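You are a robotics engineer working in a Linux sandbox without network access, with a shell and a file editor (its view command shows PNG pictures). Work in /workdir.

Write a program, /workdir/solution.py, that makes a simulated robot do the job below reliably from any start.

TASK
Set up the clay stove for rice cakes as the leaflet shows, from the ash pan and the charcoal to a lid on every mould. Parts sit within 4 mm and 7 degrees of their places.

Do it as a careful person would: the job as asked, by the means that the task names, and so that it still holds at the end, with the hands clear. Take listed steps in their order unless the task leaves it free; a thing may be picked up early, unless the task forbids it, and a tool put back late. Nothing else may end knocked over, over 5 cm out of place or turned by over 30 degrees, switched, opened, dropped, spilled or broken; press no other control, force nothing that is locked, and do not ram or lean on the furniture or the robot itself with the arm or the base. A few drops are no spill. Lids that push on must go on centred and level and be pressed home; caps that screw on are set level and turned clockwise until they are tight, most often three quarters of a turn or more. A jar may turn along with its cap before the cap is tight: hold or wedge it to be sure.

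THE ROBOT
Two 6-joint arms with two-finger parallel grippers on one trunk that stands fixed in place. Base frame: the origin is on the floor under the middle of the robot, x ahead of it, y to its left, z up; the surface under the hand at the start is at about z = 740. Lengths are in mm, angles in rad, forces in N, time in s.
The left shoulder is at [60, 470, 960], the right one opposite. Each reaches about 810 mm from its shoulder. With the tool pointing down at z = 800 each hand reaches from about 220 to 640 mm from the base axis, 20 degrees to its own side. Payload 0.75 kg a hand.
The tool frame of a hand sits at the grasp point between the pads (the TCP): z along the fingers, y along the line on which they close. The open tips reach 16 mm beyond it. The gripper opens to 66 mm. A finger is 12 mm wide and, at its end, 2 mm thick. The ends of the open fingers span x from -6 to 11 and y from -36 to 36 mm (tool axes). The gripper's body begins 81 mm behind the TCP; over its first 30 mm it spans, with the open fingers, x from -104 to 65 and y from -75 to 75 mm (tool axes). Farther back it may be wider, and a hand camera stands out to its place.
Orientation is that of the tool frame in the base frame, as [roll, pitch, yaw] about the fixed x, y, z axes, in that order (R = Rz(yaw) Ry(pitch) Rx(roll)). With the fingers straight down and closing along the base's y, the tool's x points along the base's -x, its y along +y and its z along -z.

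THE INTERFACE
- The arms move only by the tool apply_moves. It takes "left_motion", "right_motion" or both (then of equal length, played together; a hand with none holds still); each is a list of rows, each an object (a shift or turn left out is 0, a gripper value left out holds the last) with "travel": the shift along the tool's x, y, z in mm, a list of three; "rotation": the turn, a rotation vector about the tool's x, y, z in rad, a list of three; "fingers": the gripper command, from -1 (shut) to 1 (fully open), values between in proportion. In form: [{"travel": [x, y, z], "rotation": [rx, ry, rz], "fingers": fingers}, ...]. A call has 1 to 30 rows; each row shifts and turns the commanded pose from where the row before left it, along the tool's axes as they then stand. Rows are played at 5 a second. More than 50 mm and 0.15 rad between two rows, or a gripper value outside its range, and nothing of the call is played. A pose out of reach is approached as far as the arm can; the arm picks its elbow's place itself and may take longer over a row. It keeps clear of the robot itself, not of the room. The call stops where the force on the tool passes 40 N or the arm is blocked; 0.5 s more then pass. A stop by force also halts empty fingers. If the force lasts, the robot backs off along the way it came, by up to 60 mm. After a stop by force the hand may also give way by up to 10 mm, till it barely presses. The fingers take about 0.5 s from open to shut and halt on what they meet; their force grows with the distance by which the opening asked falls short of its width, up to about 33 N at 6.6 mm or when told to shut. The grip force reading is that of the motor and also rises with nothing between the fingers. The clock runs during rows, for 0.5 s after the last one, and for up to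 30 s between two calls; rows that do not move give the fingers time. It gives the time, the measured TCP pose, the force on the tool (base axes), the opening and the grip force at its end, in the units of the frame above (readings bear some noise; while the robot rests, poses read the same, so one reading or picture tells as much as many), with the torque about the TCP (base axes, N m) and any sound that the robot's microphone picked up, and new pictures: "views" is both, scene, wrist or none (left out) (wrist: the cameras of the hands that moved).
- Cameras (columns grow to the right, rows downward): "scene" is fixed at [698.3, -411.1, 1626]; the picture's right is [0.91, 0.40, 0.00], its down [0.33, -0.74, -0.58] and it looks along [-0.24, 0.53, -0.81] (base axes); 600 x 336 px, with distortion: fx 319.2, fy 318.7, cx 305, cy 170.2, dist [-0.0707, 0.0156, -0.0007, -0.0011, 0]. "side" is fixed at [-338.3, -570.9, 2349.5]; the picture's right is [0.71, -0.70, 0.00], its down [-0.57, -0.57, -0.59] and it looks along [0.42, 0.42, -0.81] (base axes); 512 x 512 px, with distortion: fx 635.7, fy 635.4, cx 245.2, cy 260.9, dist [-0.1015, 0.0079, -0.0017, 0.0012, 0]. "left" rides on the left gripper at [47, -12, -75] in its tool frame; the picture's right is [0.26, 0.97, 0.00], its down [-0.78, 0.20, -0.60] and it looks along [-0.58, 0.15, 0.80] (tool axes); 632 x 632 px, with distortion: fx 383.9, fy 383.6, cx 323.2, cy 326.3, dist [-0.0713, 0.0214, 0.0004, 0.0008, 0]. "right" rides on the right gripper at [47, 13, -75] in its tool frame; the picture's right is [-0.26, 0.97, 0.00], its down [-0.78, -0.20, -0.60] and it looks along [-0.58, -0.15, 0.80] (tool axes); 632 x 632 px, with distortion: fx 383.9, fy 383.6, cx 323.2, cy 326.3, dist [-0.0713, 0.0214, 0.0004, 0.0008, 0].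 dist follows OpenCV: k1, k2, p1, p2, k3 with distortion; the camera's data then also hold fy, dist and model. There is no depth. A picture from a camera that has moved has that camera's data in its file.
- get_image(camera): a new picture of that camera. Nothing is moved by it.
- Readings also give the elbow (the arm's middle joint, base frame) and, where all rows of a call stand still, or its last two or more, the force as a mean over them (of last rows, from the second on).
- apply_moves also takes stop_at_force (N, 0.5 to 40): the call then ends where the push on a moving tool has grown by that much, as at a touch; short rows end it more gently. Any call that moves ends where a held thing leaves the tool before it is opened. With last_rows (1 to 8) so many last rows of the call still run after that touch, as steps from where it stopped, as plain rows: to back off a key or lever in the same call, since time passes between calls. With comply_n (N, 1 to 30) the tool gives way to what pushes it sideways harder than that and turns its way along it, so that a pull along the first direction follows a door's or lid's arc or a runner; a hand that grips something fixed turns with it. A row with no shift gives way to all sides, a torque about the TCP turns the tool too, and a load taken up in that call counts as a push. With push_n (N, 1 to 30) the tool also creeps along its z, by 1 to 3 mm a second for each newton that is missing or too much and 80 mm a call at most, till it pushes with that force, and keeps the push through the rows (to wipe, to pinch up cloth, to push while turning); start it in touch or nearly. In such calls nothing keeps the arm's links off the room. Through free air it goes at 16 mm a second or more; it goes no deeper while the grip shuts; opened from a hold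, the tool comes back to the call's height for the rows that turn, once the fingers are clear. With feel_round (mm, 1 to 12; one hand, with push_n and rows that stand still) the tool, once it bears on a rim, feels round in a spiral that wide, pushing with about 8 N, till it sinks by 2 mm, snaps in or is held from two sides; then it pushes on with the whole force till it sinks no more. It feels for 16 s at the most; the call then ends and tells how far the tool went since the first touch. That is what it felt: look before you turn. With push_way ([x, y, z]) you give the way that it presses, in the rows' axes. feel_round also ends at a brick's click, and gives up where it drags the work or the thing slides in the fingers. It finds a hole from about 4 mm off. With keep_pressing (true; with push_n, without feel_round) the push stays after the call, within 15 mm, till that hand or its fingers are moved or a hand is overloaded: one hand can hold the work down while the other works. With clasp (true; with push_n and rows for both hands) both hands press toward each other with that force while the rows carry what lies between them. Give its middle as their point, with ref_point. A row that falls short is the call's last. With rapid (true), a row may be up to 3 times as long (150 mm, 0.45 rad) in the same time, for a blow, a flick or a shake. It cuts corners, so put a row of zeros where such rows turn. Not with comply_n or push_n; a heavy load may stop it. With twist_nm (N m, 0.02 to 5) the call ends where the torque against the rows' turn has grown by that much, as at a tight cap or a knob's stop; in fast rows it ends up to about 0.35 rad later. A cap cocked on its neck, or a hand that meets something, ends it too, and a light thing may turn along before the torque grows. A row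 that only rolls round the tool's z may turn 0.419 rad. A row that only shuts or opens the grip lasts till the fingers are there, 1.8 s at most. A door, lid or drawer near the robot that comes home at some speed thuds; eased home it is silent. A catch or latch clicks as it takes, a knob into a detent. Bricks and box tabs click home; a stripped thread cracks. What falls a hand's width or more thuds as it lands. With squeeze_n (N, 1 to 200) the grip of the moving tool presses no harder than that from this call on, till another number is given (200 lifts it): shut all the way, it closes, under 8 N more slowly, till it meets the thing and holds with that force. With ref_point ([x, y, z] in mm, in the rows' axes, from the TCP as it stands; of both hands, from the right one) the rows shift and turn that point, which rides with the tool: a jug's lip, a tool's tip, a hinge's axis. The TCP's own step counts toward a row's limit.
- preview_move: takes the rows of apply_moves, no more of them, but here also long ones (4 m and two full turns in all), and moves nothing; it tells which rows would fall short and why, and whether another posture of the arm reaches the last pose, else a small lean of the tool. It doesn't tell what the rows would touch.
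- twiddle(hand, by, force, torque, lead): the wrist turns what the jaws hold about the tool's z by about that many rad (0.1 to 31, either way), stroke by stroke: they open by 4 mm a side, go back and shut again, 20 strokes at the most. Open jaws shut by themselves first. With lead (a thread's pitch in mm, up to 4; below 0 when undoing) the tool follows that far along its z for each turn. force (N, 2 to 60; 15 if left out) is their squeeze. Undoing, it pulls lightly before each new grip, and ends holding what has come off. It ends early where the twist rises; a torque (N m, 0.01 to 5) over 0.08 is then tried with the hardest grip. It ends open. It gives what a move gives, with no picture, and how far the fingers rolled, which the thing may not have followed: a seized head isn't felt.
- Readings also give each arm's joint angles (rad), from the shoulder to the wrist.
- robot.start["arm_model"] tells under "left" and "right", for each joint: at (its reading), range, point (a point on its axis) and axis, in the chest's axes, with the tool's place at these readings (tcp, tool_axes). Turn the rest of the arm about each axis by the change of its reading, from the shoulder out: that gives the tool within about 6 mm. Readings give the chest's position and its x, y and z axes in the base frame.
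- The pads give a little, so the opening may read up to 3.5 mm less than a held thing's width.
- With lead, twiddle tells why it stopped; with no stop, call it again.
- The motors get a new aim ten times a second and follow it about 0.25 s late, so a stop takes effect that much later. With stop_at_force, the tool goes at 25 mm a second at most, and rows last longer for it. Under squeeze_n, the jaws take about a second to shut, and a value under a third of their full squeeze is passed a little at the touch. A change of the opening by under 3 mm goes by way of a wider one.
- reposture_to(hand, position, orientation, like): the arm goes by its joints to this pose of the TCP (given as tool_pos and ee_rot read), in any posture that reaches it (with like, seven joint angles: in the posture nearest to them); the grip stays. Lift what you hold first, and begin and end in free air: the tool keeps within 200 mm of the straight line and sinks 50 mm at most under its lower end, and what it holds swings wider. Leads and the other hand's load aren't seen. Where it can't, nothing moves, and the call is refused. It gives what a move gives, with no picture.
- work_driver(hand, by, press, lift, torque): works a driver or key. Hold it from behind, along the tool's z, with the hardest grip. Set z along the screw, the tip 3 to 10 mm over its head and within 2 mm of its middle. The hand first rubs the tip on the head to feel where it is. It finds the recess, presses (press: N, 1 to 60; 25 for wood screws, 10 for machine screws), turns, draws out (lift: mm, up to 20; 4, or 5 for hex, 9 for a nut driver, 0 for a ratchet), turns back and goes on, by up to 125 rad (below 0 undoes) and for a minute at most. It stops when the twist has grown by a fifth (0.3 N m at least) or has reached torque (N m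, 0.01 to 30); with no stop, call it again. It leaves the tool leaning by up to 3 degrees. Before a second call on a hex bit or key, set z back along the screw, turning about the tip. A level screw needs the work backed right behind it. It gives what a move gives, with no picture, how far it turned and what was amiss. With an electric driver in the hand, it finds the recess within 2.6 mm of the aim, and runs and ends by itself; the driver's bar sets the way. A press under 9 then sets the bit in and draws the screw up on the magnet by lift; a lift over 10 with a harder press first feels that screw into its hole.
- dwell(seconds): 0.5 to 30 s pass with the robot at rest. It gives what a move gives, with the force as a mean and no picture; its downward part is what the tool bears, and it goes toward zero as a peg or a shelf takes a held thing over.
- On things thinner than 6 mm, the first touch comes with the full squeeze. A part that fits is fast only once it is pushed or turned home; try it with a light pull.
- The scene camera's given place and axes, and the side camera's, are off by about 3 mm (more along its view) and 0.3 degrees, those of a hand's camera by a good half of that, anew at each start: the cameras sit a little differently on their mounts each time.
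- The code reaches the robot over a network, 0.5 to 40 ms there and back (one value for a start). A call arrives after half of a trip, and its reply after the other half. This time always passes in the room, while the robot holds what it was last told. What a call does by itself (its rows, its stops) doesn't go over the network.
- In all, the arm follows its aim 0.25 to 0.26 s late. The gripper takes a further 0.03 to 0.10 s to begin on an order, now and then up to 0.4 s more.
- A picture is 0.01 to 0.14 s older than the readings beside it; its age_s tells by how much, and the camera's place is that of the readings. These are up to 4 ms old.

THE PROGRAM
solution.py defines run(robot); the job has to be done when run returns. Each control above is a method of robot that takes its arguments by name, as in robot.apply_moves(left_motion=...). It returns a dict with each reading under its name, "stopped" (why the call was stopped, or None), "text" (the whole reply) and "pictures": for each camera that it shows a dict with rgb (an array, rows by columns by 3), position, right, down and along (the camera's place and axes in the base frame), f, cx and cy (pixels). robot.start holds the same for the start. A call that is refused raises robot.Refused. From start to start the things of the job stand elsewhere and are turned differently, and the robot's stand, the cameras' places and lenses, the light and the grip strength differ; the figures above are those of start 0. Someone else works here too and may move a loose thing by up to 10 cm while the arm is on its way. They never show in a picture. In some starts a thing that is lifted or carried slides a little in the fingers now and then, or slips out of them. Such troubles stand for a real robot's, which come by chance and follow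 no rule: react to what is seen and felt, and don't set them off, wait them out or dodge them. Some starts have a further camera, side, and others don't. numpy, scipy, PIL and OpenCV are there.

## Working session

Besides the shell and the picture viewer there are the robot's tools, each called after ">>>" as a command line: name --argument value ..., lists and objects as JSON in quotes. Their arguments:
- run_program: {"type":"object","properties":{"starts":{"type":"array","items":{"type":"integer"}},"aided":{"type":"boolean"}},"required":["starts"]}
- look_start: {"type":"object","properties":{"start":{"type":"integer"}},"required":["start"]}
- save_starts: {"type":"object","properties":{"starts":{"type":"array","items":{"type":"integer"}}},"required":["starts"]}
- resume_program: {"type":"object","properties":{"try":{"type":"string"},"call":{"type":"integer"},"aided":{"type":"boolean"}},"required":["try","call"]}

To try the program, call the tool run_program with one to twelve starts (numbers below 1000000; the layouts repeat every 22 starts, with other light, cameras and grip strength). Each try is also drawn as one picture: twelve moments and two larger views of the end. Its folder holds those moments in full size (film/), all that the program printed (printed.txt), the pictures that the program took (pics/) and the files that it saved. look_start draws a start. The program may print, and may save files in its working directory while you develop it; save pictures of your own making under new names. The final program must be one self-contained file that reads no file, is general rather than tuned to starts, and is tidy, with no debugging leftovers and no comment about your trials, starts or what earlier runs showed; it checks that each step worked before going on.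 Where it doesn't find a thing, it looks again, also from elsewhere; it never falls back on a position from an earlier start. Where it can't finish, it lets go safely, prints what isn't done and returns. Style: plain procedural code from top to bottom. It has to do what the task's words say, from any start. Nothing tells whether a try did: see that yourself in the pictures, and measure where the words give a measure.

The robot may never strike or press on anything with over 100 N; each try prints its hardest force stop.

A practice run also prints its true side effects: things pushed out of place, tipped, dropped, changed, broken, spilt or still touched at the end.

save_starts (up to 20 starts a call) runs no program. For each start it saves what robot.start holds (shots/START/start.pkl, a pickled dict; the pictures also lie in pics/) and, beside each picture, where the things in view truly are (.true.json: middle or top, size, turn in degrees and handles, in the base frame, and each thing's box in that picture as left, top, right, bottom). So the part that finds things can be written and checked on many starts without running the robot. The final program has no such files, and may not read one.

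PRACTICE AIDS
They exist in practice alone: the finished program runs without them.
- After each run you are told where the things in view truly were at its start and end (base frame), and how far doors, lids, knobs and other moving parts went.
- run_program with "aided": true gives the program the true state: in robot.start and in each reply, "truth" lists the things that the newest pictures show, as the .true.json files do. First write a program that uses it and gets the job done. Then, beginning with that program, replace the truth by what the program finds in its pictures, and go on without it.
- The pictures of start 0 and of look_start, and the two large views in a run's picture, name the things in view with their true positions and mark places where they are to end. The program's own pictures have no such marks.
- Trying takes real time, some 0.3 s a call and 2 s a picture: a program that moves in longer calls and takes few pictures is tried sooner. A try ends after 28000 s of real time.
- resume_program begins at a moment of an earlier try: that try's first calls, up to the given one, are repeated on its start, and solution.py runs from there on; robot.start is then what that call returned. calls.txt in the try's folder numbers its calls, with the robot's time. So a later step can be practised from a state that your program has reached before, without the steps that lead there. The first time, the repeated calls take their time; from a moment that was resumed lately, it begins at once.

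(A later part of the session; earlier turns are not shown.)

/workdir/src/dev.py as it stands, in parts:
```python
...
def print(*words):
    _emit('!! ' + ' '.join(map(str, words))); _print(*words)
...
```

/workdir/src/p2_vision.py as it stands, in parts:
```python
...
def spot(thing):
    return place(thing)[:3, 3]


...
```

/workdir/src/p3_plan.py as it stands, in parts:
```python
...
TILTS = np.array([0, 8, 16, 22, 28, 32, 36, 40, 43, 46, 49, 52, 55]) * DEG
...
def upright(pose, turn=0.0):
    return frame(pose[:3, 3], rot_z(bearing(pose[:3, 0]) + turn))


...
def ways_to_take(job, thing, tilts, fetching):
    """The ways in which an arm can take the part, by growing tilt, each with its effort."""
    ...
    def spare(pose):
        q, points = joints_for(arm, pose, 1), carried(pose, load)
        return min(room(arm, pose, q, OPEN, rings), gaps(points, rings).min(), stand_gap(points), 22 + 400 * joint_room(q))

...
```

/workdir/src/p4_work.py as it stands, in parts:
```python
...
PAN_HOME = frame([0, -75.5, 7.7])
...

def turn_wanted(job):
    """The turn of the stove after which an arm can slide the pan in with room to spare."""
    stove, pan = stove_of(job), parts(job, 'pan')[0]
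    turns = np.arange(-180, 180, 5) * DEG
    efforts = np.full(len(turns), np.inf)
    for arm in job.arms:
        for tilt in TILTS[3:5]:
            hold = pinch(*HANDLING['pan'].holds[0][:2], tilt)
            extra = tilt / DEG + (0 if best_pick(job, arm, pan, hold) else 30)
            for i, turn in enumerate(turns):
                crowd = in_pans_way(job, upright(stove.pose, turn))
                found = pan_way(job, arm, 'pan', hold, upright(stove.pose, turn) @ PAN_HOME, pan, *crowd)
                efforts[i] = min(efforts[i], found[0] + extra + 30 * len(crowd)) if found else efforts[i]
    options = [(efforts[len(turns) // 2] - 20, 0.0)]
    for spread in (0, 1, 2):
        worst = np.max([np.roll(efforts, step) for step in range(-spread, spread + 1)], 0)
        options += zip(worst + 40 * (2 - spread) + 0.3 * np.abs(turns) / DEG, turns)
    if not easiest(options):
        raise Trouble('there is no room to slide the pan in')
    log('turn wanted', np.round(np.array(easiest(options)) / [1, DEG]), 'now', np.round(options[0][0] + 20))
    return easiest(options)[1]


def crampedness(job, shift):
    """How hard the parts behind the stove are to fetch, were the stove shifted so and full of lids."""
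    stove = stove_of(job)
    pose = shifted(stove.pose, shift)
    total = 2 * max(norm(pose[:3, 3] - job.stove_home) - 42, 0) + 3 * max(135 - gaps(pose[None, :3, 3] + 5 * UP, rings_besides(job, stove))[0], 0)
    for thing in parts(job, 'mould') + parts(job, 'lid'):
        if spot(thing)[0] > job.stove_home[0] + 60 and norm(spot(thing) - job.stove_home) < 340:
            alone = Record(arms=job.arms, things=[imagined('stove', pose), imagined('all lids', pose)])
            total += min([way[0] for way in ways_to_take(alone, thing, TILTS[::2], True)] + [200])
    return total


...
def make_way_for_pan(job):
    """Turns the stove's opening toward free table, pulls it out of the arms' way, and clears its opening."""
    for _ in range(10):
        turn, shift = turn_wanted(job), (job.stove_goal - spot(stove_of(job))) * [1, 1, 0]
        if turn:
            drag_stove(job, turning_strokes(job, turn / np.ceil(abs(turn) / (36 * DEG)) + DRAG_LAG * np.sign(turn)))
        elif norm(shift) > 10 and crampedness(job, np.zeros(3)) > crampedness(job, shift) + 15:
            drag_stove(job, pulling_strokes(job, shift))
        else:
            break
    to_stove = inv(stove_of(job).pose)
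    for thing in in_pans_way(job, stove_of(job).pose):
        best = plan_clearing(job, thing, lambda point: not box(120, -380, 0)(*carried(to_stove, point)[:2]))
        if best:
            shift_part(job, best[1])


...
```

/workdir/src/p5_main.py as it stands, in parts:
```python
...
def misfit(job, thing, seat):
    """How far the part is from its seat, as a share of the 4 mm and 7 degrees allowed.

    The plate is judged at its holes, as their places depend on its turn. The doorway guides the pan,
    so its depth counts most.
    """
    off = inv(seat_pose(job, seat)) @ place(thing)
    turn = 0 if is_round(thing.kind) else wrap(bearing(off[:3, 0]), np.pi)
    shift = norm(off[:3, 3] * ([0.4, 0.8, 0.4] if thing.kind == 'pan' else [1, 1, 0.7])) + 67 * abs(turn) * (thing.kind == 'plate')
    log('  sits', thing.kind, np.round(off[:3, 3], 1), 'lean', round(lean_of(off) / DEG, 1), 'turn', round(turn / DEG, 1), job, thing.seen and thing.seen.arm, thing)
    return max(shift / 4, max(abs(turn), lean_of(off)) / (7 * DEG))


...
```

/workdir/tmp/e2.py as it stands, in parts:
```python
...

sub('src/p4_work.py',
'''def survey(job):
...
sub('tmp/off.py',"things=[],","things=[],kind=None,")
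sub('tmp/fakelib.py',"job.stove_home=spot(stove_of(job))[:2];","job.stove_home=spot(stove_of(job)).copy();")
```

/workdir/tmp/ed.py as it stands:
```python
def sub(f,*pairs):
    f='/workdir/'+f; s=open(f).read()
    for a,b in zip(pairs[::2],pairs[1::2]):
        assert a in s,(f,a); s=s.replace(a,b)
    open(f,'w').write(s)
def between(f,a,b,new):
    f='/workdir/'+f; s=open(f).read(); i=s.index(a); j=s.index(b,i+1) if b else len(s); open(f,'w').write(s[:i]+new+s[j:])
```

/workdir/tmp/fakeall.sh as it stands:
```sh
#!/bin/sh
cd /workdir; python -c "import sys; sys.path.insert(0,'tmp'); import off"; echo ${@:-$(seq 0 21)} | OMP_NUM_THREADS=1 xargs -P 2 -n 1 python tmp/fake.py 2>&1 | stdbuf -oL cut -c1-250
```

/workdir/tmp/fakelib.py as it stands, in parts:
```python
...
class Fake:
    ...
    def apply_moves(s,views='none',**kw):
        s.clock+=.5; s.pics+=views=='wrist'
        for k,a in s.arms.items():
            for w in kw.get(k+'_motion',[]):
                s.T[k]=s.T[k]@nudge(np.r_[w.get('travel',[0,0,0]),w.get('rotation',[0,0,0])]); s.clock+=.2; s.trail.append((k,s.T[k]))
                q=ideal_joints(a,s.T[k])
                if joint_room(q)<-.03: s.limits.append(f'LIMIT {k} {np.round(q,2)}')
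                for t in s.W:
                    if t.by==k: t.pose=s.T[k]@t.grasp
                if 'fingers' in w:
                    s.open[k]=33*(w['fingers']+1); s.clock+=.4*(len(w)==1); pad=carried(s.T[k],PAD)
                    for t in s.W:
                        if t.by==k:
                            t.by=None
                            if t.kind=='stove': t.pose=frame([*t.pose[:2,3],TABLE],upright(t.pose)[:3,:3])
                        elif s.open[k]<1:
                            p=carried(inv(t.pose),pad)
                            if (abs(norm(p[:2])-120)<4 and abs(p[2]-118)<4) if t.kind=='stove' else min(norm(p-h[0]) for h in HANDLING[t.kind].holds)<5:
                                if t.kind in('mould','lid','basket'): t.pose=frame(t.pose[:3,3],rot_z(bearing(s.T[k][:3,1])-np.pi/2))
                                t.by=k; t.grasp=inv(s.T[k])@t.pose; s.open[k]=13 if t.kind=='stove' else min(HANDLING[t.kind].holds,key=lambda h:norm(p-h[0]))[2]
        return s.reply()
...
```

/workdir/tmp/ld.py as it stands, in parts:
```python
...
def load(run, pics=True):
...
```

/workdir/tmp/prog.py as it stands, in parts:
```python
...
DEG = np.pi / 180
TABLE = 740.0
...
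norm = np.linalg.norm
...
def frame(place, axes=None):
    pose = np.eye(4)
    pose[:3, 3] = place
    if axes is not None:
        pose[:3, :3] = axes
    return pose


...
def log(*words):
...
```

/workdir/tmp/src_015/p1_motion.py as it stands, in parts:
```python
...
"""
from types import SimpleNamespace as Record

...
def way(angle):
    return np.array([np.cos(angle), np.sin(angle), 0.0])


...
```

```bash
cd /workdir; cat > tmp/e3.py <<'E'
from ed import *
sub('tmp/fakelib.py',"                            if t.kind=='stove': t.pose=frame([*t.pose[:2,3],TABLE],upright(t.pose)[:3,:3])\n","""                            if t.kind=='stove': t.pose=frame([*t.pose[:2,3],TABLE],upright(t.pose)[:3,:3])
                            home=[w for w in s.W if w.kind=='stove'][0].pose@PAN_HOME
                            if t.kind=='pan' and norm((home-t.pose)[:3,3])<8: t.pose=home
""")
sub('src/p4_work.py','''def turn_wanted(job):
    """The turn of the stove after which an arm can slide the pan in with room to spare."""
''','''def turn_wanted(job, last):
    """The turn of the stove after which an arm can slide the pan in with room to spare, best the way of the last turn."""
''',"0.3 * np.abs(turns) / DEG, turns)","(0.3 + 0.7 * (turns * last < 0)) * np.abs(turns) / DEG, turns)",
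'''    for _ in range(10):
        turn, shift = turn_wanted(job), (job''','''    turn = 0
    for _ in range(10):
        turn, shift = turn_wanted(job, turn), (job''')
E
cd tmp && python e3.py; cd ..; time tmp/fakeall.sh
```

```text
0 t 520 cpu 11 moved [12. 16.] door 117 in 17 drags -33 -35 | L28 L0 L0 L0 L0 L0 L16 L28 R0 L0 R36 L0 L0 L0 L0 L8 L32 R0 L0 R0 L0  
1 t 526 cpu 14 moved [-12.   5.] door 109 in 17 drags 35 33 20 20 | L22 L8 L8 R22 R32 R28 R8 R0 R16 R32 R22 R0 L8 R32 R16 R0 R16 R28  
3 t 476 cpu 9 moved [11. -8.] door 121 in 17 drags 33 30 33 30 | L28 L0 L0 L0 L0 L0 L8 L16 L32 L32 L0 L0 L0 L0 L0 L32 R16 L0  
2 t 587 cpu 14 moved [-23.  27.] door 117 in 17 drags -27 -30 0 | L0 L22 L0 L0 L0 L0 L0 L16 R8 L0 R36 L0 R8 L0 L0 L0 L8 L32 L32 L46 L0 R0 L0  
5 t 508 cpu 12 moved [-31.  27.] door 125 in 17 drags -30 -25 0 | L0 L28 L0 L0 L0 L0 L16 L16 L32 R36 L0 R36 L0 L16 L0 L0 L0 L16 L32 L32  
4 t 693 cpu 22 moved [12.  8.] door 120 in 17 drags -33 -35 5 | L32 L0 L0 L0 L22 R0 L8 R0 L0 R8 L0 R0 L0 R0 L0 L0 L28 L32 R22 L8 R22 L0 R0 L0 R32 L0  
7 t 509 cpu 10 moved [-13.   5.] door 115 in 17 drags -35 -30 | L28 L0 L0 L0 L0 L0 L0 L16 L16 L28 L0 L0 L0 L28 R0 L0 L43 L0 R0 L0  
6 t 620 cpu 18 moved [-22.  24.] door 114 in 17 drags 25 | L0 L22 L0 L0 L0 L0 L16 R0 L0 R0 L0 R43 L0 R0 L0 L0 L16 L16 L22 R0 L0 R0 L0 R8 L0  
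9 t 530 cpu 12 moved [-2. 23.] door 122 in 17 drags -30 -35 5 0 | L28 L0 L0 L0 L0 L0 L8 L22 L32 R0 L0 L0 L0 L0 L16 L32 R49 L0 R0 L0  
8 t 557 cpu 15 moved [-31.  28.] door 110 in 17 drags -33 -35 0 | L0 L28 L0 L0 L8 L0 L0 L8 L28 L32 R40 L0 L0 L0 L0 L28 L40 L0 R0 L0 R0 L0  
10 t 509 cpu 11 moved [12. 16.] door 121 in 17 drags -27 -30 | L0 L22 L0 L0 L0 L0 L0 L0 L32 L36 L0 R8 L0 L0 L0 L0 L28 L32 L28 R0 L0  
11 t 654 cpu 16 moved [ 8. 18.] door 123 in 17 drags -35 -35 10 | L22 L0 L0 L0 L0 L8 R16 L0 R0 L0 R0 L0 R0 L0 L0 L22 L32 R0 L0 R46 L0 R0 L0 R22 L0  
12 t 581 cpu 15 moved [-3. 23.] door -138 in 17 drags 20 20 0 | L0 L0 L32 L0 L0 L0 L0 L16 L28 R16 L0 R16 L0 R28 L0 L0 L0 L0 L8 L32 L32 R0 L0  
13 t 551 cpu 14 moved [-12.  -8.] door 114 in 17 drags -33 -35 | L28 L0 L0 L22 L0 L28 L0 L22 L32 R0 L8 L0 L8 L28 L40 L0 R0 L0 R0 L0 R0 L0  
14 t 288 cpu 7 moved [-42.   1.] door 107 in 9 drags -33 -20 -20 0 | L22 L0 L0 L16 L0 L0 L28 L32 L32 {'no arm can bring a mould to its place [[253.0, 353.0]]': 1} 
15 t 551 cpu 12 moved [-31.  30.] door 124 in 17 drags -30 -25 | L22 L0 L0 L0 L0 L0 L32 L40 L0 R0 L0 R28 L0 L0 L0 L0 L8 L16 R8 L0 R0 L0  
16 t 567 cpu 14 moved [-24.  33.] door 108 in 17 drags -35 -20 -20 | L0 L22 L0 L0 L0 L0 L22 L28 L28 L32 R0 L0 L0 L0 L0 L16 R0 L0 R0 L0 R32 L0  
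17 t 527 cpu 13 moved [-3. -3.] door 114 in 17 drags -33 -35 0 | L0 L28 L0 L0 L0 L0 L0 L0 L22 L28 R28 L0 L0 L0 L0 L22 L28 R0 L0 L36 L0  
18 t 681 cpu 22 moved [0. 0.] door -180 in 17 drags  | L0 L28 L8 L8 L8 R0 L0 R0 L0 R16 L8 R0 L28 R0 L22 R8 L8 L16 L0 L22 L32 R36 L28 R8 L28 R43 L8  
19 t 561 cpu 14 moved [13. 15.] door 118 in 17 drags -27 -30 | L22 L0 L0 L0 L0 L8 L28 R0 L0 R32 L0 R0 L0 L0 L0 L0 L8 L32 R0 L0 R8 L0  
20 t 618 cpu 17 moved [-4. 39.] door 121 in 17 drags -33 -30 0 | L0 L28 L0 L0 L0 L0 L0 L22 L28 R0 L0 R28 L0 L0 L0 L32 L40 L0 R0 L0 R0 L0 R0 L0  
21 t 519 cpu 14 moved [-4. -4.] door 112 in 17 drags -33 -20 -15 | L22 L28 L0 L0 L0 L16 L0 L28 L32 R0 L0 R0 L0 L0 L0 L0 L0 L0 L8 L22  
real	2m42.577s
user	5m21.783s
sys	0m0.927s
```

```bash
cd /workdir; cat > tmp/e4.py <<'E'
from ed import *
sub('src/p4_work.py','"""How hard the parts behind the stove are to fetch','"""How hard the small parts round the stove are to fetch',
"        if spot(thing)[0] > job.stove_home[0] + 60 and norm(spot(thing) - job.stove_home) < 340:\n","        if norm(spot(thing) - job.stove_home) < (340 if spot(thing)[0] > job.stove_home[0] + 60 else 240):\n",
"            total += min([way[0] for way in ways_to_take(alone, thing, TILTS[::2], True)] + [200])\n","            total += min([cost for cost, _ in islice(ways_to_take(alone, thing, TILTS[::2], True), 4)] + [200])\n")
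sub('src/p1_motion.py',"from types import","from itertools import islice\nfrom types import")
E
cd tmp && python e4.py; cd ..; time tmp/fakeall.sh | cut -c1-200; ./build.sh
```

```text
0 t 533 cpu 13 moved [ 0. 24.] door 122 in 17 drags -33 -30 0 | L22 L0 L0 L0 L0 L0 L16 L32 R0 L0 R36 L0 L0 L0 L0 L8 L32 R0 L0 R0 L0  
1 t 690 cpu 19 moved [-0. 35.] door 109 in 17 drags 35 33 20 15 0 5 | L22 L0 L0 R28 L32 R0 L0 R22 R16 R16 R32 L16 R0 L8 R0 L0 R22 R8 R22 R0 L22  
2 t 587 cpu 14 moved [-23.  27.] door 117 in 17 drags -27 -30 0 | L0 L22 L0 L0 L0 L0 L0 L16 R8 L0 R36 L0 R8 L0 L0 L0 L8 L32 L32 L46 L0 R0 L0  
3 t 476 cpu 10 moved [11. -8.] door 121 in 17 drags 33 30 33 30 | L28 L0 L0 L0 L0 L0 L8 L16 L32 L32 L0 L0 L0 L0 L0 L32 R16 L0  
5 t 494 cpu 11 moved [-0. 39.] door 150 in 17 drags -30 | L0 L28 L0 L0 L0 L0 L16 L16 L32 R36 L0 R36 L0 L0 L0 L0 L0 L16 L32 L32  
4 t 693 cpu 22 moved [12.  8.] door 120 in 17 drags -33 -35 5 | L32 L0 L0 L0 L22 R0 L8 R0 L0 R8 L0 R0 L0 R0 L0 L0 L28 L32 R22 L8 R22 L0 R0 L0 R32 L0  
6 t 626 cpu 18 moved [ 3. 40.] door 114 in 17 drags 25 0 | L0 L28 L0 L0 L0 L0 L16 R0 L0 R0 L0 R43 L0 R0 L0 L0 L16 L16 L22 R0 L0 R0 L0 R8 L0  
7 t 516 cpu 13 moved [ 4. -1.] door 114 in 17 drags -35 -30 0 | L28 L0 L0 L0 L0 L0 L0 L16 L16 L28 L0 L0 L0 L28 R0 L0 L43 L0 R0 L0  
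8 t 554 cpu 15 moved [ 4. 37.] door 120 in 17 drags -33 -25 0 | L0 L28 L0 L0 L0 L0 L0 L8 L28 L32 R40 L0 L0 L0 L0 L22 L40 L0 R0 L0 R0 L0  
9 t 530 cpu 13 moved [-2. 23.] door 122 in 17 drags -30 -35 5 0 | L28 L0 L0 L0 L0 L0 L8 L22 L32 R0 L0 L0 L0 L0 L16 L32 R49 L0 R0 L0  
10 t 509 cpu 13 moved [12. 16.] door 121 in 17 drags -27 -30 | L0 L22 L0 L0 L0 L0 L0 L0 L32 L36 L0 R8 L0 L0 L0 L0 L28 L32 L28 R0 L0  
11 t 654 cpu 19 moved [ 8. 18.] door 123 in 17 drags -35 -35 10 | L22 L0 L0 L0 L0 L8 R16 L0 R0 L0 R0 L0 R0 L0 L0 L22 L32 R0 L0 R46 L0 R0 L0 R22 L0  
12 t 575 cpu 17 moved [ 1. 36.] door -143 in 17 drags 20 20 0 -5 | L0 L32 L0 L0 L0 L0 L16 L28 R0 L8 R0 L0 R32 L0 L0 L0 L0 L8 L32 L32 R0 L0  
13 t 396 cpu 12 moved [-2. 42.] door 119 in 13 drags -33 -30 0 | L0 L28 L0 L0 L0 L0 L0 L0 L22 L32 R0 L8 L0 L0 L28 L40 {'the fingers missed the lid [[640.0, 33.0], [364.0, -191.0], [554.0, -178.0], [43
14 t 492 cpu 13 moved [-2. 42.] door 117 in 17 drags -33 -30 0 | L22 L0 L0 L0 L0 L0 L0 L22 L32 L32 L0 L0 L0 L16 L22 R22 L0 R0 L0  
15 t 551 cpu 16 moved [-31.  30.] door 124 in 17 drags -30 -25 | L22 L0 L0 L0 L0 L0 L32 L40 L0 R0 L0 R28 L0 L0 L0 L0 L8 L16 R8 L0 R0 L0  
16 t 561 cpu 15 moved [ 1. -1.] door 108 in 17 drags -35 -20 -20 | L0 L22 L0 L0 L0 L0 L22 L28 L28 L32 R0 L0 L0 L0 L0 L16 R0 L0 R0 L0 R32 L0  
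17 t 527 cpu 13 moved [-3. -3.] door 114 in 17 drags -33 -35 0 | L0 L28 L0 L0 L0 L0 L0 L0 L22 L28 R28 L0 L0 L0 L0 L22 L28 R0 L0 L36 L0  
19 t 585 cpu 17 moved [ 3. 36.] door 123 in 17 drags -27 -25 0 | L0 L22 L0 L0 L0 L0 L8 L28 R0 L0 R32 L0 R0 L0 L0 L0 L0 L8 L32 R0 L0 R8 L0  
18 t 674 cpu 24 moved [-0. 42.] door -179 in 17 drags 0 | L0 L28 L0 L8 L0 R0 L0 R0 L0 R16 L8 R0 L16 R0 L16 R8 L0 L8 L0 L22 L32 R32 L22 R8 L22 R43 L8  
21 t 507 cpu 13 moved [-17.  18.] door 112 in 17 drags -33 -20 -15 0 | L40 L28 L0 L0 L0 L0 L0 L28 L32 R0 L0 R0 L0 L8 L0 L0 L0 L0 L8 L28  
20 t 618 cpu 18 moved [-4. 39.] door 121 in 17 drags -33 -30 0 | L0 L28 L0 L0 L0 L0 L0 L22 L28 R0 L0 R28 L0 L0 L0 L32 L40 L0 R0 L0 R0 L0 R0 L0  
real	2m59.244s
user	5m53.627s
sys	0m0.928s
```

>>> run_program --starts '[23,24,26,27,30,34,40,42]' --aided true

```text
start 23: the program ran to its end; ended at 859 s after 409 calls; force stops 0; side effects: none; picture: runs/016_start23/film.png
truly, at the start (base frame, mm): clay stove middle [467.0, 17.0, 800.0], turned 92.0 degrees; ash pan middle [272.0, 227.0, 756.0], turned 1.0 degrees; charcoal basket middle [269.0, 510.0, 768.0], turned -78.0 degrees; mould plate middle [494.0, 369.0, 745.0], turned 74.0 degrees; clay mould middle [242.0, -152.0, 751.0], turned 28.0 degrees; mould lid middle [260.0, -241.0, 757.0], turned -179.0 degrees; clay mould middle [271.0, -360.0, 751.0], turned -8.0 degrees; mould lid middle [444.0, -186.0, 757.0], turned 7.0 degrees; clay mould middle [340.0, -161.0, 751.0], turned 90.0 degrees; mould lid middle [318.0, -509.0, 757.0], turned 25.0 degrees; clay mould middle [453.0, -284.0, 751.0], turned 127.0 degrees; mould lid middle [541.0, -458.0, 757.0], turned 80.0 degrees; clay mould middle [716.0, -219.0, 751.0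], turned 87.0 degrees; mould lid middle [531.0, -180.0, 757.0], turned -98.0 degrees; clay mould middle [627.0, -269.0, 751.0], turned -101.0 degrees; mould lid middle [450.0, -383.0, 757.0], turned -31.0 degrees
truly, at the end (base frame, mm): clay stove middle [468.0, 52.0, 800.0], turned -159.0 degrees; ash pan middle [442.0, 122.0, 764.0], turned -158.0 degrees; charcoal basket middle [468.0, 51.0, 812.0], turned -134.0 degrees; mould plate middle [467.0, 52.0, 857.0], turned 21.0 degrees; clay mould middle [469.0, 51.0, 861.0], turned -88.0 degrees; mould lid middle [245.0, -59.0, 757.0], turned 136.0 degrees; clay mould middle [425.0, -3.0, 861.0], turned -43.0 degrees; mould lid middle [444.0, -186.0, 757.0], turned 7.0 degrees; clay mould middle [511.0, 104.0, 861.0], turned 74.0 degrees; mould lid middle [318.0, -509.0, 757.0], turned 25.0 degrees; clay mould middle [401.0, 63.0, 861.0], turned 102.0 degrees; mould lid middle [541.0, -458.0, 757.0], turned 80.0 degrees; clay mould middle [535.0, 41.0, 861.0], turned 132.0 degrees; mould lid middle [531.0, -180.0, 757.0], turned -98.0 degrees; clay mould middle [492.0, -13.0, 861.0], turned -65.0 degrees; mould lid middle [450.0, -383.0, 757.0], turned -31.0 degrees
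the pan is not where it was seen
the lid is not where it was seen
the lid is not where it was seen
the lid is not where it was seen
the lid is not where it was seen
the lid is not where it was seen
the lid is not where it was seen
the lid is not where it was seen
the lid is not where it was seen
the lid is not where it was seen
Not done: 6 lid
clock 859.4 calls 410

start 24: the program ran to its end; ended at 702 s after 383 calls; force stops 0; side effects: none; picture: runs/016_start24/film.png
truly, at the start (base frame, mm): clay stove middle [492.0, 214.0, 800.0], turned -95.0 degrees; ash pan middle [280.0, 388.0, 756.0], turned 6.0 degrees; charcoal basket middle [299.0, 718.0, 768.0], turned -2.0 degrees; mould plate middle [516.0, 522.0, 745.0], turned -88.0 degrees; clay mould middle [247.0, 102.0, 751.0], turned -93.0 degrees; mould lid middle [252.0, -83.0, 757.0], turned 26.0 degrees; clay mould middle [300.0, -262.0, 751.0], turned -7.0 degrees; mould lid middle [350.0, -27.0, 757.0], turned 145.0 degrees; clay mould middle [551.0, -218.0, 751.0], turned 150.0 degrees; mould lid middle [239.0, 20.0, 757.0], turned -84.0 degrees; clay mould middle [251.0, 243.0, 751.0], turned 11.0 degrees; mould lid middle [452.0, -96.0, 757.0], turned 27.0 degrees; clay mould middle [661.0, -113.0, 751.0], turned 76.0 degrees; mould lid middle [643.0, 17.0, 757.0], turned 39.0 degrees; clay mould middle [486.0, 15.0, 751.0], turned -110.0 degrees; mould lid middle [349.0, -151.0, 757.0], turned 52.0 degrees
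truly, at the end (base frame, mm): clay stove middle [475.0, 241.0, 800.0], turned -150.0 degrees; ash pan middle [440.0, 306.0, 764.0], turned -150.0 degrees; charcoal basket middle [475.0, 240.0, 812.0], turned -76.0 degrees; mould plate middle [476.0, 240.0, 857.0], turned -150.0 degrees; clay mould middle [511.0, 298.0, 861.0], turned 82.0 degrees; mould lid middle [442.0, 298.0, 884.0], turned 147.0 degrees; clay mould middle [409.0, 240.0, 861.0], turned 52.0 degrees; mould lid middle [511.0, 298.0, 884.0], turned -170.0 degrees; clay mould middle [543.0, 239.0, 861.0], turned 180.0 degrees; mould lid middle [476.0, 240.0, 884.0], turned 51.0 degrees; clay mould middle [476.0, 240.0, 861.0], turned 147.0 degrees; mould lid middle [443.0, 180.0, 884.0], turned 45.0 degrees; clay mould middle [510.0, 182.0, 861.0], turned 170.0 degrees; mould lid middle [510.0, 182.0, 884.0], turned -27.0 degrees; clay mould middle [442.0, 299.0, 861.0], turned -69.0 degrees; mould lid middle [410.0, 240.0, 884.0], turned 82.0 degrees
The stove is set up.
clock 701.7 calls 384

start 26: the program ran to its end; ended at 162 s after 76 calls; force stops 0; side effects: none; picture: runs/016_start26/film.png
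truly, at the start (base frame, mm): clay stove middle [473.0, 170.0, 800.0], turned -87.0 degrees; ash pan middle [292.0, 444.0, 756.0], turned -1.0 degrees; charcoal basket middle [327.0, 664.0, 768.0], turned -171.0 degrees; mould plate middle [496.0, 447.0, 745.0], turned -90.0 degrees; clay mould middle [254.0, 129.0, 751.0], turned 96.0 degrees; mould lid middle [202.0, -126.0, 757.0], turned -155.0 degrees; clay mould middle [342.0, -112.0, 751.0], turned -6.0 degrees; mould lid middle [443.0, -20.0, 757.0], turned -100.0 degrees; clay mould middle [592.0, -313.0, 751.0], turned -12.0 degrees; mould lid middle [331.0, -29.0, 757.0], turned 12.0 degrees; clay mould middle [480.0, -98.0, 751.0], turned 0.0 degrees; mould lid middle [365.0, -203.0, 757.0], turned 164.0 degrees; clay mould middle [468.0, -200.0, 751.0], turned -161.0 degrees; mould lid middle [546.0, -17.0, 757.0], turned -78.0 degrees; clay mould middle [585.0, -201.0, 751.0], turned -91.0 degrees; mould lid middle [632.0, -119.0, 757.0], turned 115.0 degrees
truly, at the end (base frame, mm): clay stove middle [489.0, 152.0, 800.0], turned -36.0 degrees; ash pan middle [292.0, 444.0, 756.0], turned -1.0 degrees; charcoal basket middle [327.0, 664.0, 768.0], turned -171.0 degrees; mould plate middle [496.0, 447.0, 745.0], turned -90.0 degrees; clay mould middle [254.0, 129.0, 751.0], turned 96.0 degrees; mould lid middle [202.0, -126.0, 757.0], turned -155.0 degrees; clay mould middle [402.0, -282.0, 751.0], turned -36.0 degrees; mould lid middle [443.0, -20.0, 757.0], turned -100.0 degrees; clay mould middle [592.0, -313.0, 751.0], turned -12.0 degrees; mould lid middle [521.0, -261.0, 757.0], turned -47.0 degrees; clay mould middle [480.0, -98.0, 751.0], turned 0.0 degrees; mould lid middle [365.0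, -203.0, 757.0], turned 164.0 degrees; clay mould middle [468.0, -200.0, 751.0], turned -161.0 degrees; mould lid middle [546.0, -17.0, 757.0], turned -78.0 degrees; clay mould middle [585.0, -201.0, 751.0], turned -91.0 degrees; mould lid middle [632.0, -119.0, 757.0], turned 115.0 degrees
no arm can bring a pan to its place
no arm can bring a pan to its place
no arm can bring a pan to its place
no arm can bring a pan to its place
no arm can bring a pan to its place
no arm can bring a pan to its place
no arm can bring a pan to its place
no arm can bring a pan to its place
no arm can bring a pan to its place
no arm can bring a pan to its place
Not done: 1 plate, 1 basket, 1 pan, 7 mould, 7 lid
clock 162.3 calls 77

start 27: the program ran to its end; ended at 594 s after 341 calls; force stops 0; side effects: none; picture: runs/016_start27/film.png
truly, at the start (base frame, mm): clay stove middle [536.0, 385.0, 800.0], turned -90.0 degrees; ash pan middle [359.0, 624.0, 756.0], turned 17.0 degrees; charcoal basket middle [366.0, 860.0, 768.0], turned -94.0 degrees; mould plate middle [562.0, 714.0, 745.0], turned 87.0 degrees; clay mould middle [290.0, 272.0, 751.0], turned 45.0 degrees; mould lid middle [316.0, 115.0, 757.0], turned 113.0 degrees; clay mould middle [433.0, -17.0, 751.0], turned -159.0 degrees; mould lid middle [377.0, 203.0, 757.0], turned -94.0 degrees; clay mould middle [635.0, -116.0, 751.0], turned -38.0 degrees; mould lid middle [334.0, -2.0, 757.0], turned -110.0 degrees; clay mould middle [540.0, 177.0, 751.0], turned -70.0 degrees; mould lid middle [548.0, 82.0, 757.0], turned -101.0 degrees; clay mould middle [650.0, 104.0, 751.0], turned -142.0 degrees; mould lid middle [715.0, 259.0, 757.0], turned 170.0 degrees; clay mould middle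 [580.0, -27.0, 751.0], turned 103.0 degrees; mould lid middle [380.0, -142.0, 757.0], turned 52.0 degrees
truly, at the end (base frame, mm): clay stove middle [539.0, 428.0, 800.0], turned -119.0 degrees; ash pan middle [475.0, 465.0, 764.0], turned -118.0 degrees; charcoal basket middle [539.0, 428.0, 812.0], turned -152.0 degrees; mould plate middle [540.0, 427.0, 857.0], turned 62.0 degrees; clay mould middle [539.0, 427.0, 861.0], turned 92.0 degrees; mould lid middle [480.0, 460.0, 884.0], turned 174.0 degrees; clay mould middle [482.0, 393.0, 861.0], turned -67.0 degrees; mould lid middle [539.0, 496.0, 884.0], turned -47.0 degrees; clay mould middle [598.0, 462.0, 861.0], turned 7.0 degrees; mould lid middle [483.0, 393.0, 884.0], turned -63.0 degrees; clay mould middle [481.0, 459.0, 861.0], turned -38.0 degrees; mould lid middle [543.0, 359.0, 884.0], turned -83.0 degrees; clay mould middle [543.0, 359.0, 861.0], turned -137.0 degrees; mould lid middle [600.0, 395.0, 884.0], turned -179.0 degrees; clay mould middle [599.0, 396.0, 861.0], turned 168.0 degrees; mould lid middle [599.0, 463.0, 884.0], turned 115.0 degrees
The stove is set up.
clock 593.8 calls 342

start 30: the program ran to its end; ended at 679 s after 380 calls; force stops 0; side effects: none; picture: runs/016_start30/film.png
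truly, at the start (base frame, mm): clay stove middle [467.0, 349.0, 800.0], turned -92.0 degrees; ash pan middle [261.0, 509.0, 756.0], turned 10.0 degrees; charcoal basket middle [252.0, 721.0, 768.0], turned -67.0 degrees; mould plate middle [486.0, 700.0, 745.0], turned -106.0 degrees; clay mould middle [255.0, 325.0, 751.0], turned 30.0 degrees; mould lid middle [263.0, 78.0, 757.0], turned -63.0 degrees; clay mould middle [259.0, -74.0, 751.0], turned 155.0 degrees; mould lid middle [274.0, 225.0, 757.0], turned 90.0 degrees; clay mould middle [370.0, -35.0, 751.0], turned -163.0 degrees; mould lid middle [666.0, 83.0, 757.0], turned 101.0 degrees; clay mould middle [454.0, 159.0, 751.0], turned -70.0 degrees; mould lid middle [336.0, -232.0, 757.0], turned -103.0 degrees; clay mould middle [555.0, 26.0, 751.0], turned 15.0 degrees; mould lid middle [658.0, 243.0, 757.0], turned -128.0 degrees; clay mould middle [634.0, -77.0, 751.0], turned 100.0 degrees; mould lid middle [474.0, -159.0, 757.0], turned 96.0 degrees
truly, at the end (base frame, mm): clay stove middle [472.0, 381.0, 800.0], turned -141.0 degrees; ash pan middle [426.0, 440.0, 764.0], turned -142.0 degrees; charcoal basket middle [470.0, 379.0, 812.0], turned -132.0 degrees; mould plate middle [473.0, 378.0, 857.0], turned -141.0 degrees; clay mould middle [472.0, 378.0, 861.0], turned 40.0 degrees; mould lid middle [498.0, 441.0, 884.0], turned -9.0 degrees; clay mould middle [431.0, 432.0, 861.0], turned 149.0 degrees; mould lid middle [473.0, 378.0, 884.0], turned 165.0 degrees; clay mould middle [407.0, 367.0, 861.0], turned -78.0 degrees; mould lid middle [450.0, 316.0, 884.0], turned -22.0 degrees; clay mould middle [497.0, 441.0, 861.0], turned -2.0 degrees; mould lid middle [538.0, 388.0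, 884.0], turned -50.0 degrees; clay mould middle [449.0, 316.0, 861.0], turned -25.0 degrees; mould lid middle [408.0, 367.0, 884.0], turned -133.0 degrees; clay mould middle [538.0, 388.0, 861.0], turned -165.0 degrees; mould lid middle [516.0, 325.0, 884.0], turned 165.0 degrees
the left arm was stopped: out of reach
the fingers missed the lid
the lid is not where it was seen
The stove is set up.
clock 678.8 calls 381

start 34: the program ran to its end; ended at 916 s after 544 calls; force stops 0; side effects: none; picture: runs/016_start34/film.png
truly, at the start (base frame, mm): clay stove middle [476.0, 306.0, 800.0], turned -88.0 degrees; ash pan middle [281.0, 325.0, 756.0], turned 176.0 degrees; charcoal basket middle [337.0, 806.0, 768.0], turned 6.0 degrees; mould plate middle [430.0, 594.0, 745.0], turned -180.0 degrees; clay mould middle [257.0, 173.0, 751.0], turned 173.0 degrees; mould lid middle [262.0, 31.0, 757.0], turned -92.0 degrees; clay mould middle [602.0, -84.0, 751.0], turned -17.0 degrees; mould lid middle [357.0, 120.0, 757.0], turned -90.0 degrees; clay mould middle [256.0, -211.0, 751.0], turned 79.0 degrees; mould lid middle [395.0, -245.0, 757.0], turned -20.0 degrees; clay mould middle [433.0, 124.0, 751.0], turned -89.0 degrees; mould lid middle [349.0, 22.0, 757.0], turned -56.0 degrees; clay mould middle [445.0, -4.0, 751.0], turned 115.0 degrees; mould lid middle [533.0, 116.0, 757.0], turned -87.0 degrees; clay mould middle [702.0, 239.0, 751.0], turned -27.0 degrees; mould lid middle [575.0, 35.0, 757.0], turned -16.0 degrees
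truly, at the end (base frame, mm): clay stove middle [477.0, 334.0, 800.0], turned -138.0 degrees; ash pan middle [427.0, 390.0, 764.0], turned -137.0 degrees; charcoal basket middle [477.0, 333.0, 812.0], turned -56.0 degrees; mould plate middle [478.0, 332.0, 857.0], turned -138.0 degrees; clay mould middle [431.0, 382.0, 861.0], turned -81.0 degrees; mould lid middle [498.0, 397.0, 884.0], turned -49.0 degrees; clay mould middle [544.0, 346.0, 861.0], turned 102.0 degrees; mould lid middle [478.0, 331.0, 884.0], turned -61.0 degrees; clay mould middle [458.0, 268.0, 861.0], turned 108.0 degrees; mould lid middle [545.0, 346.0, 884.0], turned 53.0 degrees; clay mould middle [478.0, 332.0, 861.0], turned -48.0 degrees; mould lid middle [432.0, 383.0, 884.0], turned -13.0 degrees; clay mould middle [498.0, 396.0, 861.0], turned -172.0 degrees; mould lid middle [413.0, 317.0, 884.0], turned -75.0 degrees; clay mould middle [412.0, 317.0, 861.0], turned 15.0 degrees; mould lid middle [525.0, 281.0, 884.0], turned 2.0 degrees
the mould is not where it was seen
The stove is set up.
clock 916.1 calls 545

start 40: the program ran to its end; ended at 788 s after 453 calls; force stops 0; side effects: none; picture: runs/016_start40/film.png
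truly, at the start (base frame, mm): clay stove middle [554.0, 141.0, 800.0], turned -90.0 degrees; ash pan middle [316.0, 418.0, 756.0], turned -4.0 degrees; charcoal basket middle [383.0, 660.0, 768.0], turned -154.0 degrees; mould plate middle [532.0, 449.0, 745.0], turned 176.0 degrees; clay mould middle [306.0, 144.0, 751.0], turned 28.0 degrees; mould lid middle [301.0, -47.0, 757.0], turned -27.0 degrees; clay mould middle [305.0, -351.0, 751.0], turned 18.0 degrees; mould lid middle [435.0, -55.0, 757.0], turned -25.0 degrees; clay mould middle [391.0, -204.0, 751.0], turned 96.0 degrees; mould lid middle [302.0, -180.0, 757.0], turned -116.0 degrees; clay mould middle [570.0, -119.0, 751.0], turned 158.0 degrees; mould lid middle [677.0, -139.0, 757.0], turned -141.0 degrees; clay mould middle [484.0, -178.0, 751.0], turned -104.0 degrees; mould lid middle [578.0, -33.0, 757.0], turned -85.0 degrees; clay mould middle [612.0, -289.0, 751.0], turned 10.0 degrees; mould lid middle [587.0, -206.0, 757.0], turned -90.0 degrees
truly, at the end (base frame, mm): clay stove middle [554.0, 141.0, 800.0], turned -90.0 degrees; ash pan middle [479.0, 141.0, 764.0], turned -90.0 degrees; charcoal basket middle [552.0, 140.0, 812.0], turned 147.0 degrees; mould plate middle [555.0, 138.0, 857.0], turned 90.0 degrees; clay mould middle [554.0, 138.0, 861.0], turned 43.0 degrees; mould lid middle [520.0, 196.0, 884.0], turned 3.0 degrees; clay mould middle [590.0, 79.0, 861.0], turned 79.0 degrees; mould lid middle [488.0, 138.0, 884.0], turned 6.0 degrees; clay mould middle [520.0, 197.0, 861.0], turned 156.0 degrees; mould lid middle [520.0, 79.0, 884.0], turned -72.0 degrees; clay mould middle [520.0, 80.0, 861.0], turned -171.0 degrees; mould lid middle [589.0, 196.0,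 884.0], turned -4.0 degrees; clay mould middle [487.0, 138.0, 861.0], turned 2.0 degrees; mould lid middle [592.0, 79.0, 884.0], turned 40.0 degrees; clay mould middle [590.0, 196.0, 861.0], turned 101.0 degrees; mould lid middle [624.0, 139.0, 884.0], turned -15.0 degrees
the lid is not where it was seen
The stove is set up.
clock 788.2 calls 454

start 42: the program ran to its end; ended at 158 s after 95 calls; force stops 0; side effects: none; picture: runs/016_start42/film.png
truly, at the start (base frame, mm): clay stove middle [474.0, 229.0, 800.0], turned -86.0 degrees; ash pan middle [259.0, 434.0, 756.0], turned -19.0 degrees; charcoal basket middle [279.0, 622.0, 768.0], turned 117.0 degrees; mould plate middle [489.0, 546.0, 745.0], turned -92.0 degrees; clay mould middle [263.0, 263.0, 751.0], turned -30.0 degrees; mould lid middle [479.0, -288.0, 757.0], turned -52.0 degrees; clay mould middle [284.0, -127.0, 751.0], turned 67.0 degrees; mould lid middle [453.0, 35.0, 757.0], turned -74.0 degrees; clay mould middle [485.0, -119.0, 751.0], turned 13.0 degrees; mould lid middle [262.0, -233.0, 757.0], turned -60.0 degrees; clay mould middle [277.0, 119.0, 751.0], turned -8.0 degrees; mould lid middle [369.0, 9.0, 757.0], turned -82.0 degrees; clay mould middle [632.0, -183.0, 751.0], turned -127.0 degrees; mould lid middle [388.0, -149.0, 757.0], turned 142.0 degrees; clay mould middle [560.0, 20.0, 751.0], turned 65.0 degrees; mould lid middle [674.0, 77.0, 757.0], turned -103.0 degrees
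truly, at the end (base frame, mm): clay stove middle [481.0, 266.0, 800.0], turned -134.0 degrees; ash pan middle [338.0, 398.0, 756.0], turned -124.0 degrees; charcoal basket middle [279.0, 622.0, 768.0], turned 117.0 degrees; mould plate middle [489.0, 546.0, 745.0], turned -92.0 degrees; clay mould middle [263.0, 263.0, 751.0], turned -30.0 degrees; mould lid middle [479.0, -288.0, 757.0], turned -52.0 degrees; clay mould middle [284.0, -127.0, 751.0], turned 67.0 degrees; mould lid middle [453.0, 35.0, 757.0], turned -74.0 degrees; clay mould middle [485.0, -119.0, 751.0], turned 13.0 degrees; mould lid middle [262.0, -233.0, 757.0], turned -60.0 degrees; clay mould middle [277.0, 119.0, 751.0], turned -8.0 degrees; mould lid middle [369.0, 9.0, 757.0], turned -82.0 degrees; clay mould middle [632.0, -183.0, 751.0], turned -127.0 degrees; mould lid middle [388.0, -149.0, 757.0], turned 142.0 degrees; clay mould middle [560.0, 20.0, 751.0], turned 65.0 degrees; mould lid middle [674.0, 77.0, 757.0], turned -103.0 degrees
row 1 steps farther than a row can; nothing moved
row 1 steps farther than a row can; nothing moved
row 1 steps farther than a row can; nothing moved
row 1 steps farther than a row can; nothing moved
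row 1 steps farther than a row can; nothing moved
row 1 steps farther than a row can; nothing moved
row 1 steps farther than a row can; nothing moved
row 1 steps farther than a row can; nothing moved
row 1 steps farther than a row can; nothing moved
row 1 steps farther than a row can; nothing moved
row 1 steps farther than a row can; nothing moved
row 1 steps farther than a row can; nothing moved
Not done: 1 plate, 1 basket, 1 pan, 7 mould, 7 lid
clock 158.2 calls 84
```

```bash
cd /workdir; cat > tmp/chk.py <<'E'
# end state against the truth, and the troubles, for the runs with a given number
import sys,glob,pickle,re,numpy as np
for d in sorted(sum((glob.glob(f'/workdir/runs/{a}*') for a in sys.argv[1:]),[]),key=lambda d:(d.split('_')[0],int(d.split('start')[-1]))):
    try: L=pickle.load(open(d+'/log.pkl','rb'))
    except Exception: print(d,'no log'); continue
    T=[e[2]['truth'] for e in L if e[2].get('truth')]
    txt=open(d+'/dev.txt').read().split('\n'); tr=[l[:70] for l in txt if '!!' in l and 'set up' not in l]
    out=''
    if T:
        T=T[-1]; st=[t for t in T if t['name']=='clay stove']; pl=[t for t in T if t['name']=='mould plate']
        if st and pl:
            st,pl=st[0],pl[0]; c=np.array(st['centre'][:2]); a=np.radians(st['yaw']); R=np.array([[np.cos(a),np.sin(a)],[-np.sin(a),np.cos(a)]])
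            H=np.array([[0,0]]+[67.1*np.array([np.cos(x),np.sin(x)]) for x in np.radians(30+60*np.arange(6))]); E={}
            for t in T:
                p=R@(t['centre'][:2]-c); n=t['name'].split()[-1]
                e={'pan':np.hypot(p[0],p[1]+74.3),'basket':np.hypot(*p),'plate':np.hypot(*p)}.get(n,np.linalg.norm(H-p,axis=1).min())
                if n!='stove': E.setdefault(n,[]).append((round(float(e),1),t['tilt']))
            out=' '.join(f'{n} {max(v)[0]}/{max(x[1] for x in v)}' for n,v in E.items())+' dyaw %d'%((pl['yaw']-st['yaw']+90)%180-90)
    ins=[l for l in txt if '  in [' in l]
    print(d.split('/')[-1],'L%d'%(int(d.split('start')[-1])%22),int(L[-1][2]['clock']),'s',out,'| in',len(ins),'| takes',sum(' take ' in l for l in txt),'|',tr[:4],len(tr))
E
python tmp/chk.py 016; for s in 23 24 27 30 34 40; do echo == $s; grep -E ' in \[|home \[|sits pan' runs/016_start$s/dev.txt | grep -v drag | cut -c1-120 | uniq | head -8; done; cat runs/016_start26/dev.txt | cut -c1-170 | head -24; cat runs/016_start42/dev.txt | cut -c1-170 | head -30
```

```text
016_start23 L1 859 s pan 0.9/0 basket 1.0/0 plate 1.0/0 mould 3.0/0 lid 520.1/0 dyaw 0 | in 2 | takes 25 | ['62 !! the pan is not where it was seen', '333 !! the lid is not where it was seen', '342 !! the lid is not where it was seen', '351 !! the lid is not where it was seen'] 11
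016_start24 L2 701 s pan 2.2/0 basket 1.0/0 plate 1.4/0 mould 2.7/0 lid 3.3/0 dyaw 0 | in 3 | takes 24 | [] 0
016_start26 L4 162 s pan 384.0/0 basket 537.0/0 plate 295.1/0 mould 410.7/0 lid 351.7/0 dyaw -54 | in 0 | takes 2 | ['50 !! no arm can bring a pan to its place', '53 !! no arm can bring a pan to its place', '56 !! no arm can bring a pan to its place', '59 !! no arm can bring a pan to its place'] 11
016_start27 L5 593 s pan 1.4/0 basket 0.0/0 plate 1.4/0 mould 3.4/0 lid 3.4/0 dyaw 1 | in 2 | takes 20 | [] 0
016_start30 L8 678 s pan 1.5/0 basket 2.8/0 plate 3.2/0 mould 3.7/0 lid 4.2/0 dyaw 0 | in 2 | takes 26 | ['44 !! the left arm was stopped: out of reach', '233 !! the fingers missed the lid', '237 !! the lid is not where it was seen'] 3
016_start34 L12 916 s pan 0.8/0 basket 1.0/0 plate 2.2/0 mould 3.1/0 lid 4.4/0 dyaw 0 | in 2 | takes 25 | ['360 !! the mould is not where it was seen'] 1
016_start40 L18 788 s pan 0.7/0 basket 2.2/0 plate 3.2/0 mould 4.6/0 lid 5.9/0 dyaw 0 | in 2 | takes 28 | ['326 !! the lid is not where it was seen'] 1
016_start42 L20 158 s pan 120.3/0 basket 409.3/0 plate 280.1/0 mould 415.3/0 lid 489.1/0 dyaw 42 | in 2 | takes 2 | ['68 !! row 1 steps farther than a row can; nothing moved', '69 !! row 1 steps farther than a row can; nothing moved', '70 !! row 1 steps farther than a row can; nothing moved', '71 !! row 1 steps farther than a row can; nothing moved'] 13
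== 23
86   in [0 0 0 0] [103.2   0.5   3.4] [-3.3, 2.8, 2.9]
87   in [0 0 0 0] [85.9 -0.1  2.4] [-7.4, 2.3, 2.6]
88   home [-1.3 -1.  -0.3] [-13.4, 13.4, 6.9]
91   sits pan [-1.5 -0.8  0.9] lean 0.0 turn 0.7 L t22 [st87 pa86] S0.87
== 24
70   in [0 0 0 0] [113.7  -5.8  -0. ] [-6.5, 16.3, 2.2]
76   in [0 0 0 0] [103.9   0.1   2.9] [2.1, 1.8, 1.3]
77   in [0 0 0 0] [89.7 -0.7  2.4] [-9.4, -1.2, 2.2]
78   home [-1.1  0.2  1.1] [-13.3, 7.0, 5.9]
81   sits pan [-2.7  0.1  0.7] lean 0.1 turn -0.2 L t18 [st82 pa82] S0.82
381   sits pan [-2.1  0.2  0.7] lean 0.2 turn 0.0 L t15 [st96 pa73 li65 li75 li75] S0.73
== 27
57   in [0 0 0 0] [103.4   0.4   2.4] [-0.1, 1.5, 1.2]
58   in [0 0 0 0] [88.5  0.   1.8] [-5.2, -4.5, 3.3]
59   home [-1.8 -1.8  1.1] [-18.6, 1.1, 12.6]
62   sits pan [-2.5  0.2 -1.5] lean 2.2 turn 0.2 L t28 [st90 pa100] S1.00
339   sits pan [-1.1 -0.4 -0.5] lean 1.6 turn 0.5 L t15 [st87 pa73 li85 li83 li75] S0.73
== 30
73   in [0 0 0 0] [105.4   1.6  -1. ] [5.2, 6.8, -6.7]
74   in [0 0 0 0] [88.1  0.1  1.1] [-6.3, -2.9, 2.6]
75   home [-1.3  0.2 -2.5] [-14.9, 5.3, 9.2]
78   sits pan [-1.4 -0.3  1.4] lean 0.3 turn -0.6 L t23 [st80 pa86] S0.87
378   sits pan [-1.   0.5  0.6] lean 0.3 turn -0.7 L t15 [st95 pa73 li63 li81 li75] S0.73
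== 34
183   in [0 0 0 0] [104.4  -1.4   4.7] [0.8, 1.2, 1.6]
184   in [0 0 0 0] [87.  -0.6  2.7] [-6.6, -2.3, 2.8]
185   home [-2.2  0.   0.6] [-15.9, 5.5, 13.1]
189   sits pan [-1.8 -0.5  1.1] lean 0.3 turn 0.6 L t0 [st91] S0.89
542   sits pan [-1.  -0.1  1.2] lean 0.1 turn 0.9 L t15 [st88 pa77 li75 li78 li77] S0.78
== 40
36   in [0 0 0 0] [104.5   0.    0.5] [-6.1, 9.9, 2.0]
37   in [0 0 0 0] [86.9  2.2  2.9] [4.8, -8.5, -6.7]
38   home [ 1.3 -1.5  1.3] [-17.9, 11.5, 6.5]
41   sits pan [ 0.6 -1.4  0.8] lean 0.6 turn 0.3 L t23 [st88 pa86] S0.87
451   sits pan [ 0.2 -0.7 -0.4] lean 1.3 turn 0.6 L t15 [st83 pa73 li76 li77 li72 li75 li65 li68] S0.73
11 door 3.141592653589793 0.72
11 turn wanted [155.  40.] now inf
20 drag 23.0 turned 20.4 shift [-30.   8.] planned [-29.   8.] from home [-30.   8.] goal [-20.   0.]
20 turn wanted [170.  35.] now inf
29 drag 38.0 turned 30.3 shift [ 45. -30.] planned [ 46. -15.] from home [ 15. -22.] goal [-20.   0.]
29 turn wanted [139.   0.] now 159.0
31 take R t0 [st96] mould [ 333 -110  740] S1.00 clock 84
35   hold R t0 [-0.2  0.1  0.5  0.8 -1.6 -0.1] S0.91 op 56.6 [st98]
36   hold R t2 [-0.3  0.3  0.7  1.1 -1.6 -0.1] S1.00 op 56.6 []
41 take R t0 [st98] lid [323 -28 740] S1.00 clock 101
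45   hold R t0 [-0.  -0.   1.6  0.1 -0.  -0.2] S1.00 op 16.4 [st78]
46   hold R t0 [-0.1 -0.   1.7  0.2 -0.1 -0.2] S1.00 op 16.4 []
50 !! no arm can bring a pan to its place
53 turn wanted [78.  0.] now 98.0
53 !! no arm can bring a pan to its place
56 turn wanted [78.  0.] now 98.0
56 !! no arm can bring a pan to its place
59 turn wanted [78.  0.] now 98.0
59 !! no arm can bring a pan to its place
61 turn wanted [78.  0.] now 98.0
61 !! no arm can bring a pan to its place
63 turn wanted [78.  0.] now 98.0
63 !! no arm can bring a pan to its place
65 turn wanted [78.  0.] now 98.0
13 door 3.141592653589793 0.59
13 turn wanted [151. -65.] now inf
22 drag -36.0 turned -29.7 shift [-30.  41.] planned [-24.  39.] from home [-32.  41.] goal [-2. 38.]
22 turn wanted [135. -40.] now inf
32 drag -23.0 turned -20.1 shift [32.  1.] planned [30. -4.] from home [-0. 42.] goal [-2. 38.]
32 turn wanted [116.   0.] now 136.0
33 take L t0 [st76] pan [258 430 740] S0.96 clock 86
38   hold L t0 [-0.1  0.7  0.9  0.2  0.8  0.1] S0.95 op 2.1 []
39   hold L t1 [-0.   0.9  0.9  0.3  1.  -0.2] S0.90 op 2.1 []
43 turn wanted [89.  0.] now 109.0
44 rehearse L t19 [st89]
45 take L t22 [] pan [287 460 740] S0.99 clock 113
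49   hold L t22 [-0.4 -0.2  0.3 -0.4 -0.   0.5] S1.00 op 12.9 []
51   hold L t21 [-0.2 -0.4  0.2 -0.7  0.   0.4] S1.00 op 12.9 [st82]
53   hold L t20 [ 1.8 -4.8 -1.9 -5.3 -0.7 -1. ] S0.87 op 12.9 [st84]
54   nose [125.7   1.8  -1.3]
55   hold L t25 [ 1.7 -5.  -2.  -5.5 -0.3 -0.9] S0.87 op 12.9 [st72]
55   nose [121.9   1.8  -3.2]
56   hold L t25 [ 1.9 -5.  -1.8 -5.4 -0.5 -1. ] S0.91 op 12.9 [st70]
56   nose [120.5   0.6  -0.9]
57   nose [126.    1.7  -1.5]
58   hold L t25 [ 1.8 -5.1 -1.9 -5.4 -0.3 -1. ] S0.91 op 12.9 [st75]
58   nose [121.2   2.8  -2.7]
59   hold L t25 [ 2.1 -5.  -1.7 -5.2 -0.6 -1.2] S0.91 op 12.9 [st69]
59   nose [120.4   1.8  -1.5]
60   in [0 0 0 0] [114.2  -8.7   2.7] [-16.4, 12.8, 3.0]
62   hold L t26 [ 1.1 -6.   0.4 -4.  -0.2 -0.4] S0.79 op 12.9 [st71]
63   nose [125.2   3.   -4.9]
64   hold L t24 [ 0.7 -6.3  0.5 -4.2 -0.1  0. ] S0.71 op 12.9 []
64   nose [124.7   1.1  -4. ]
```

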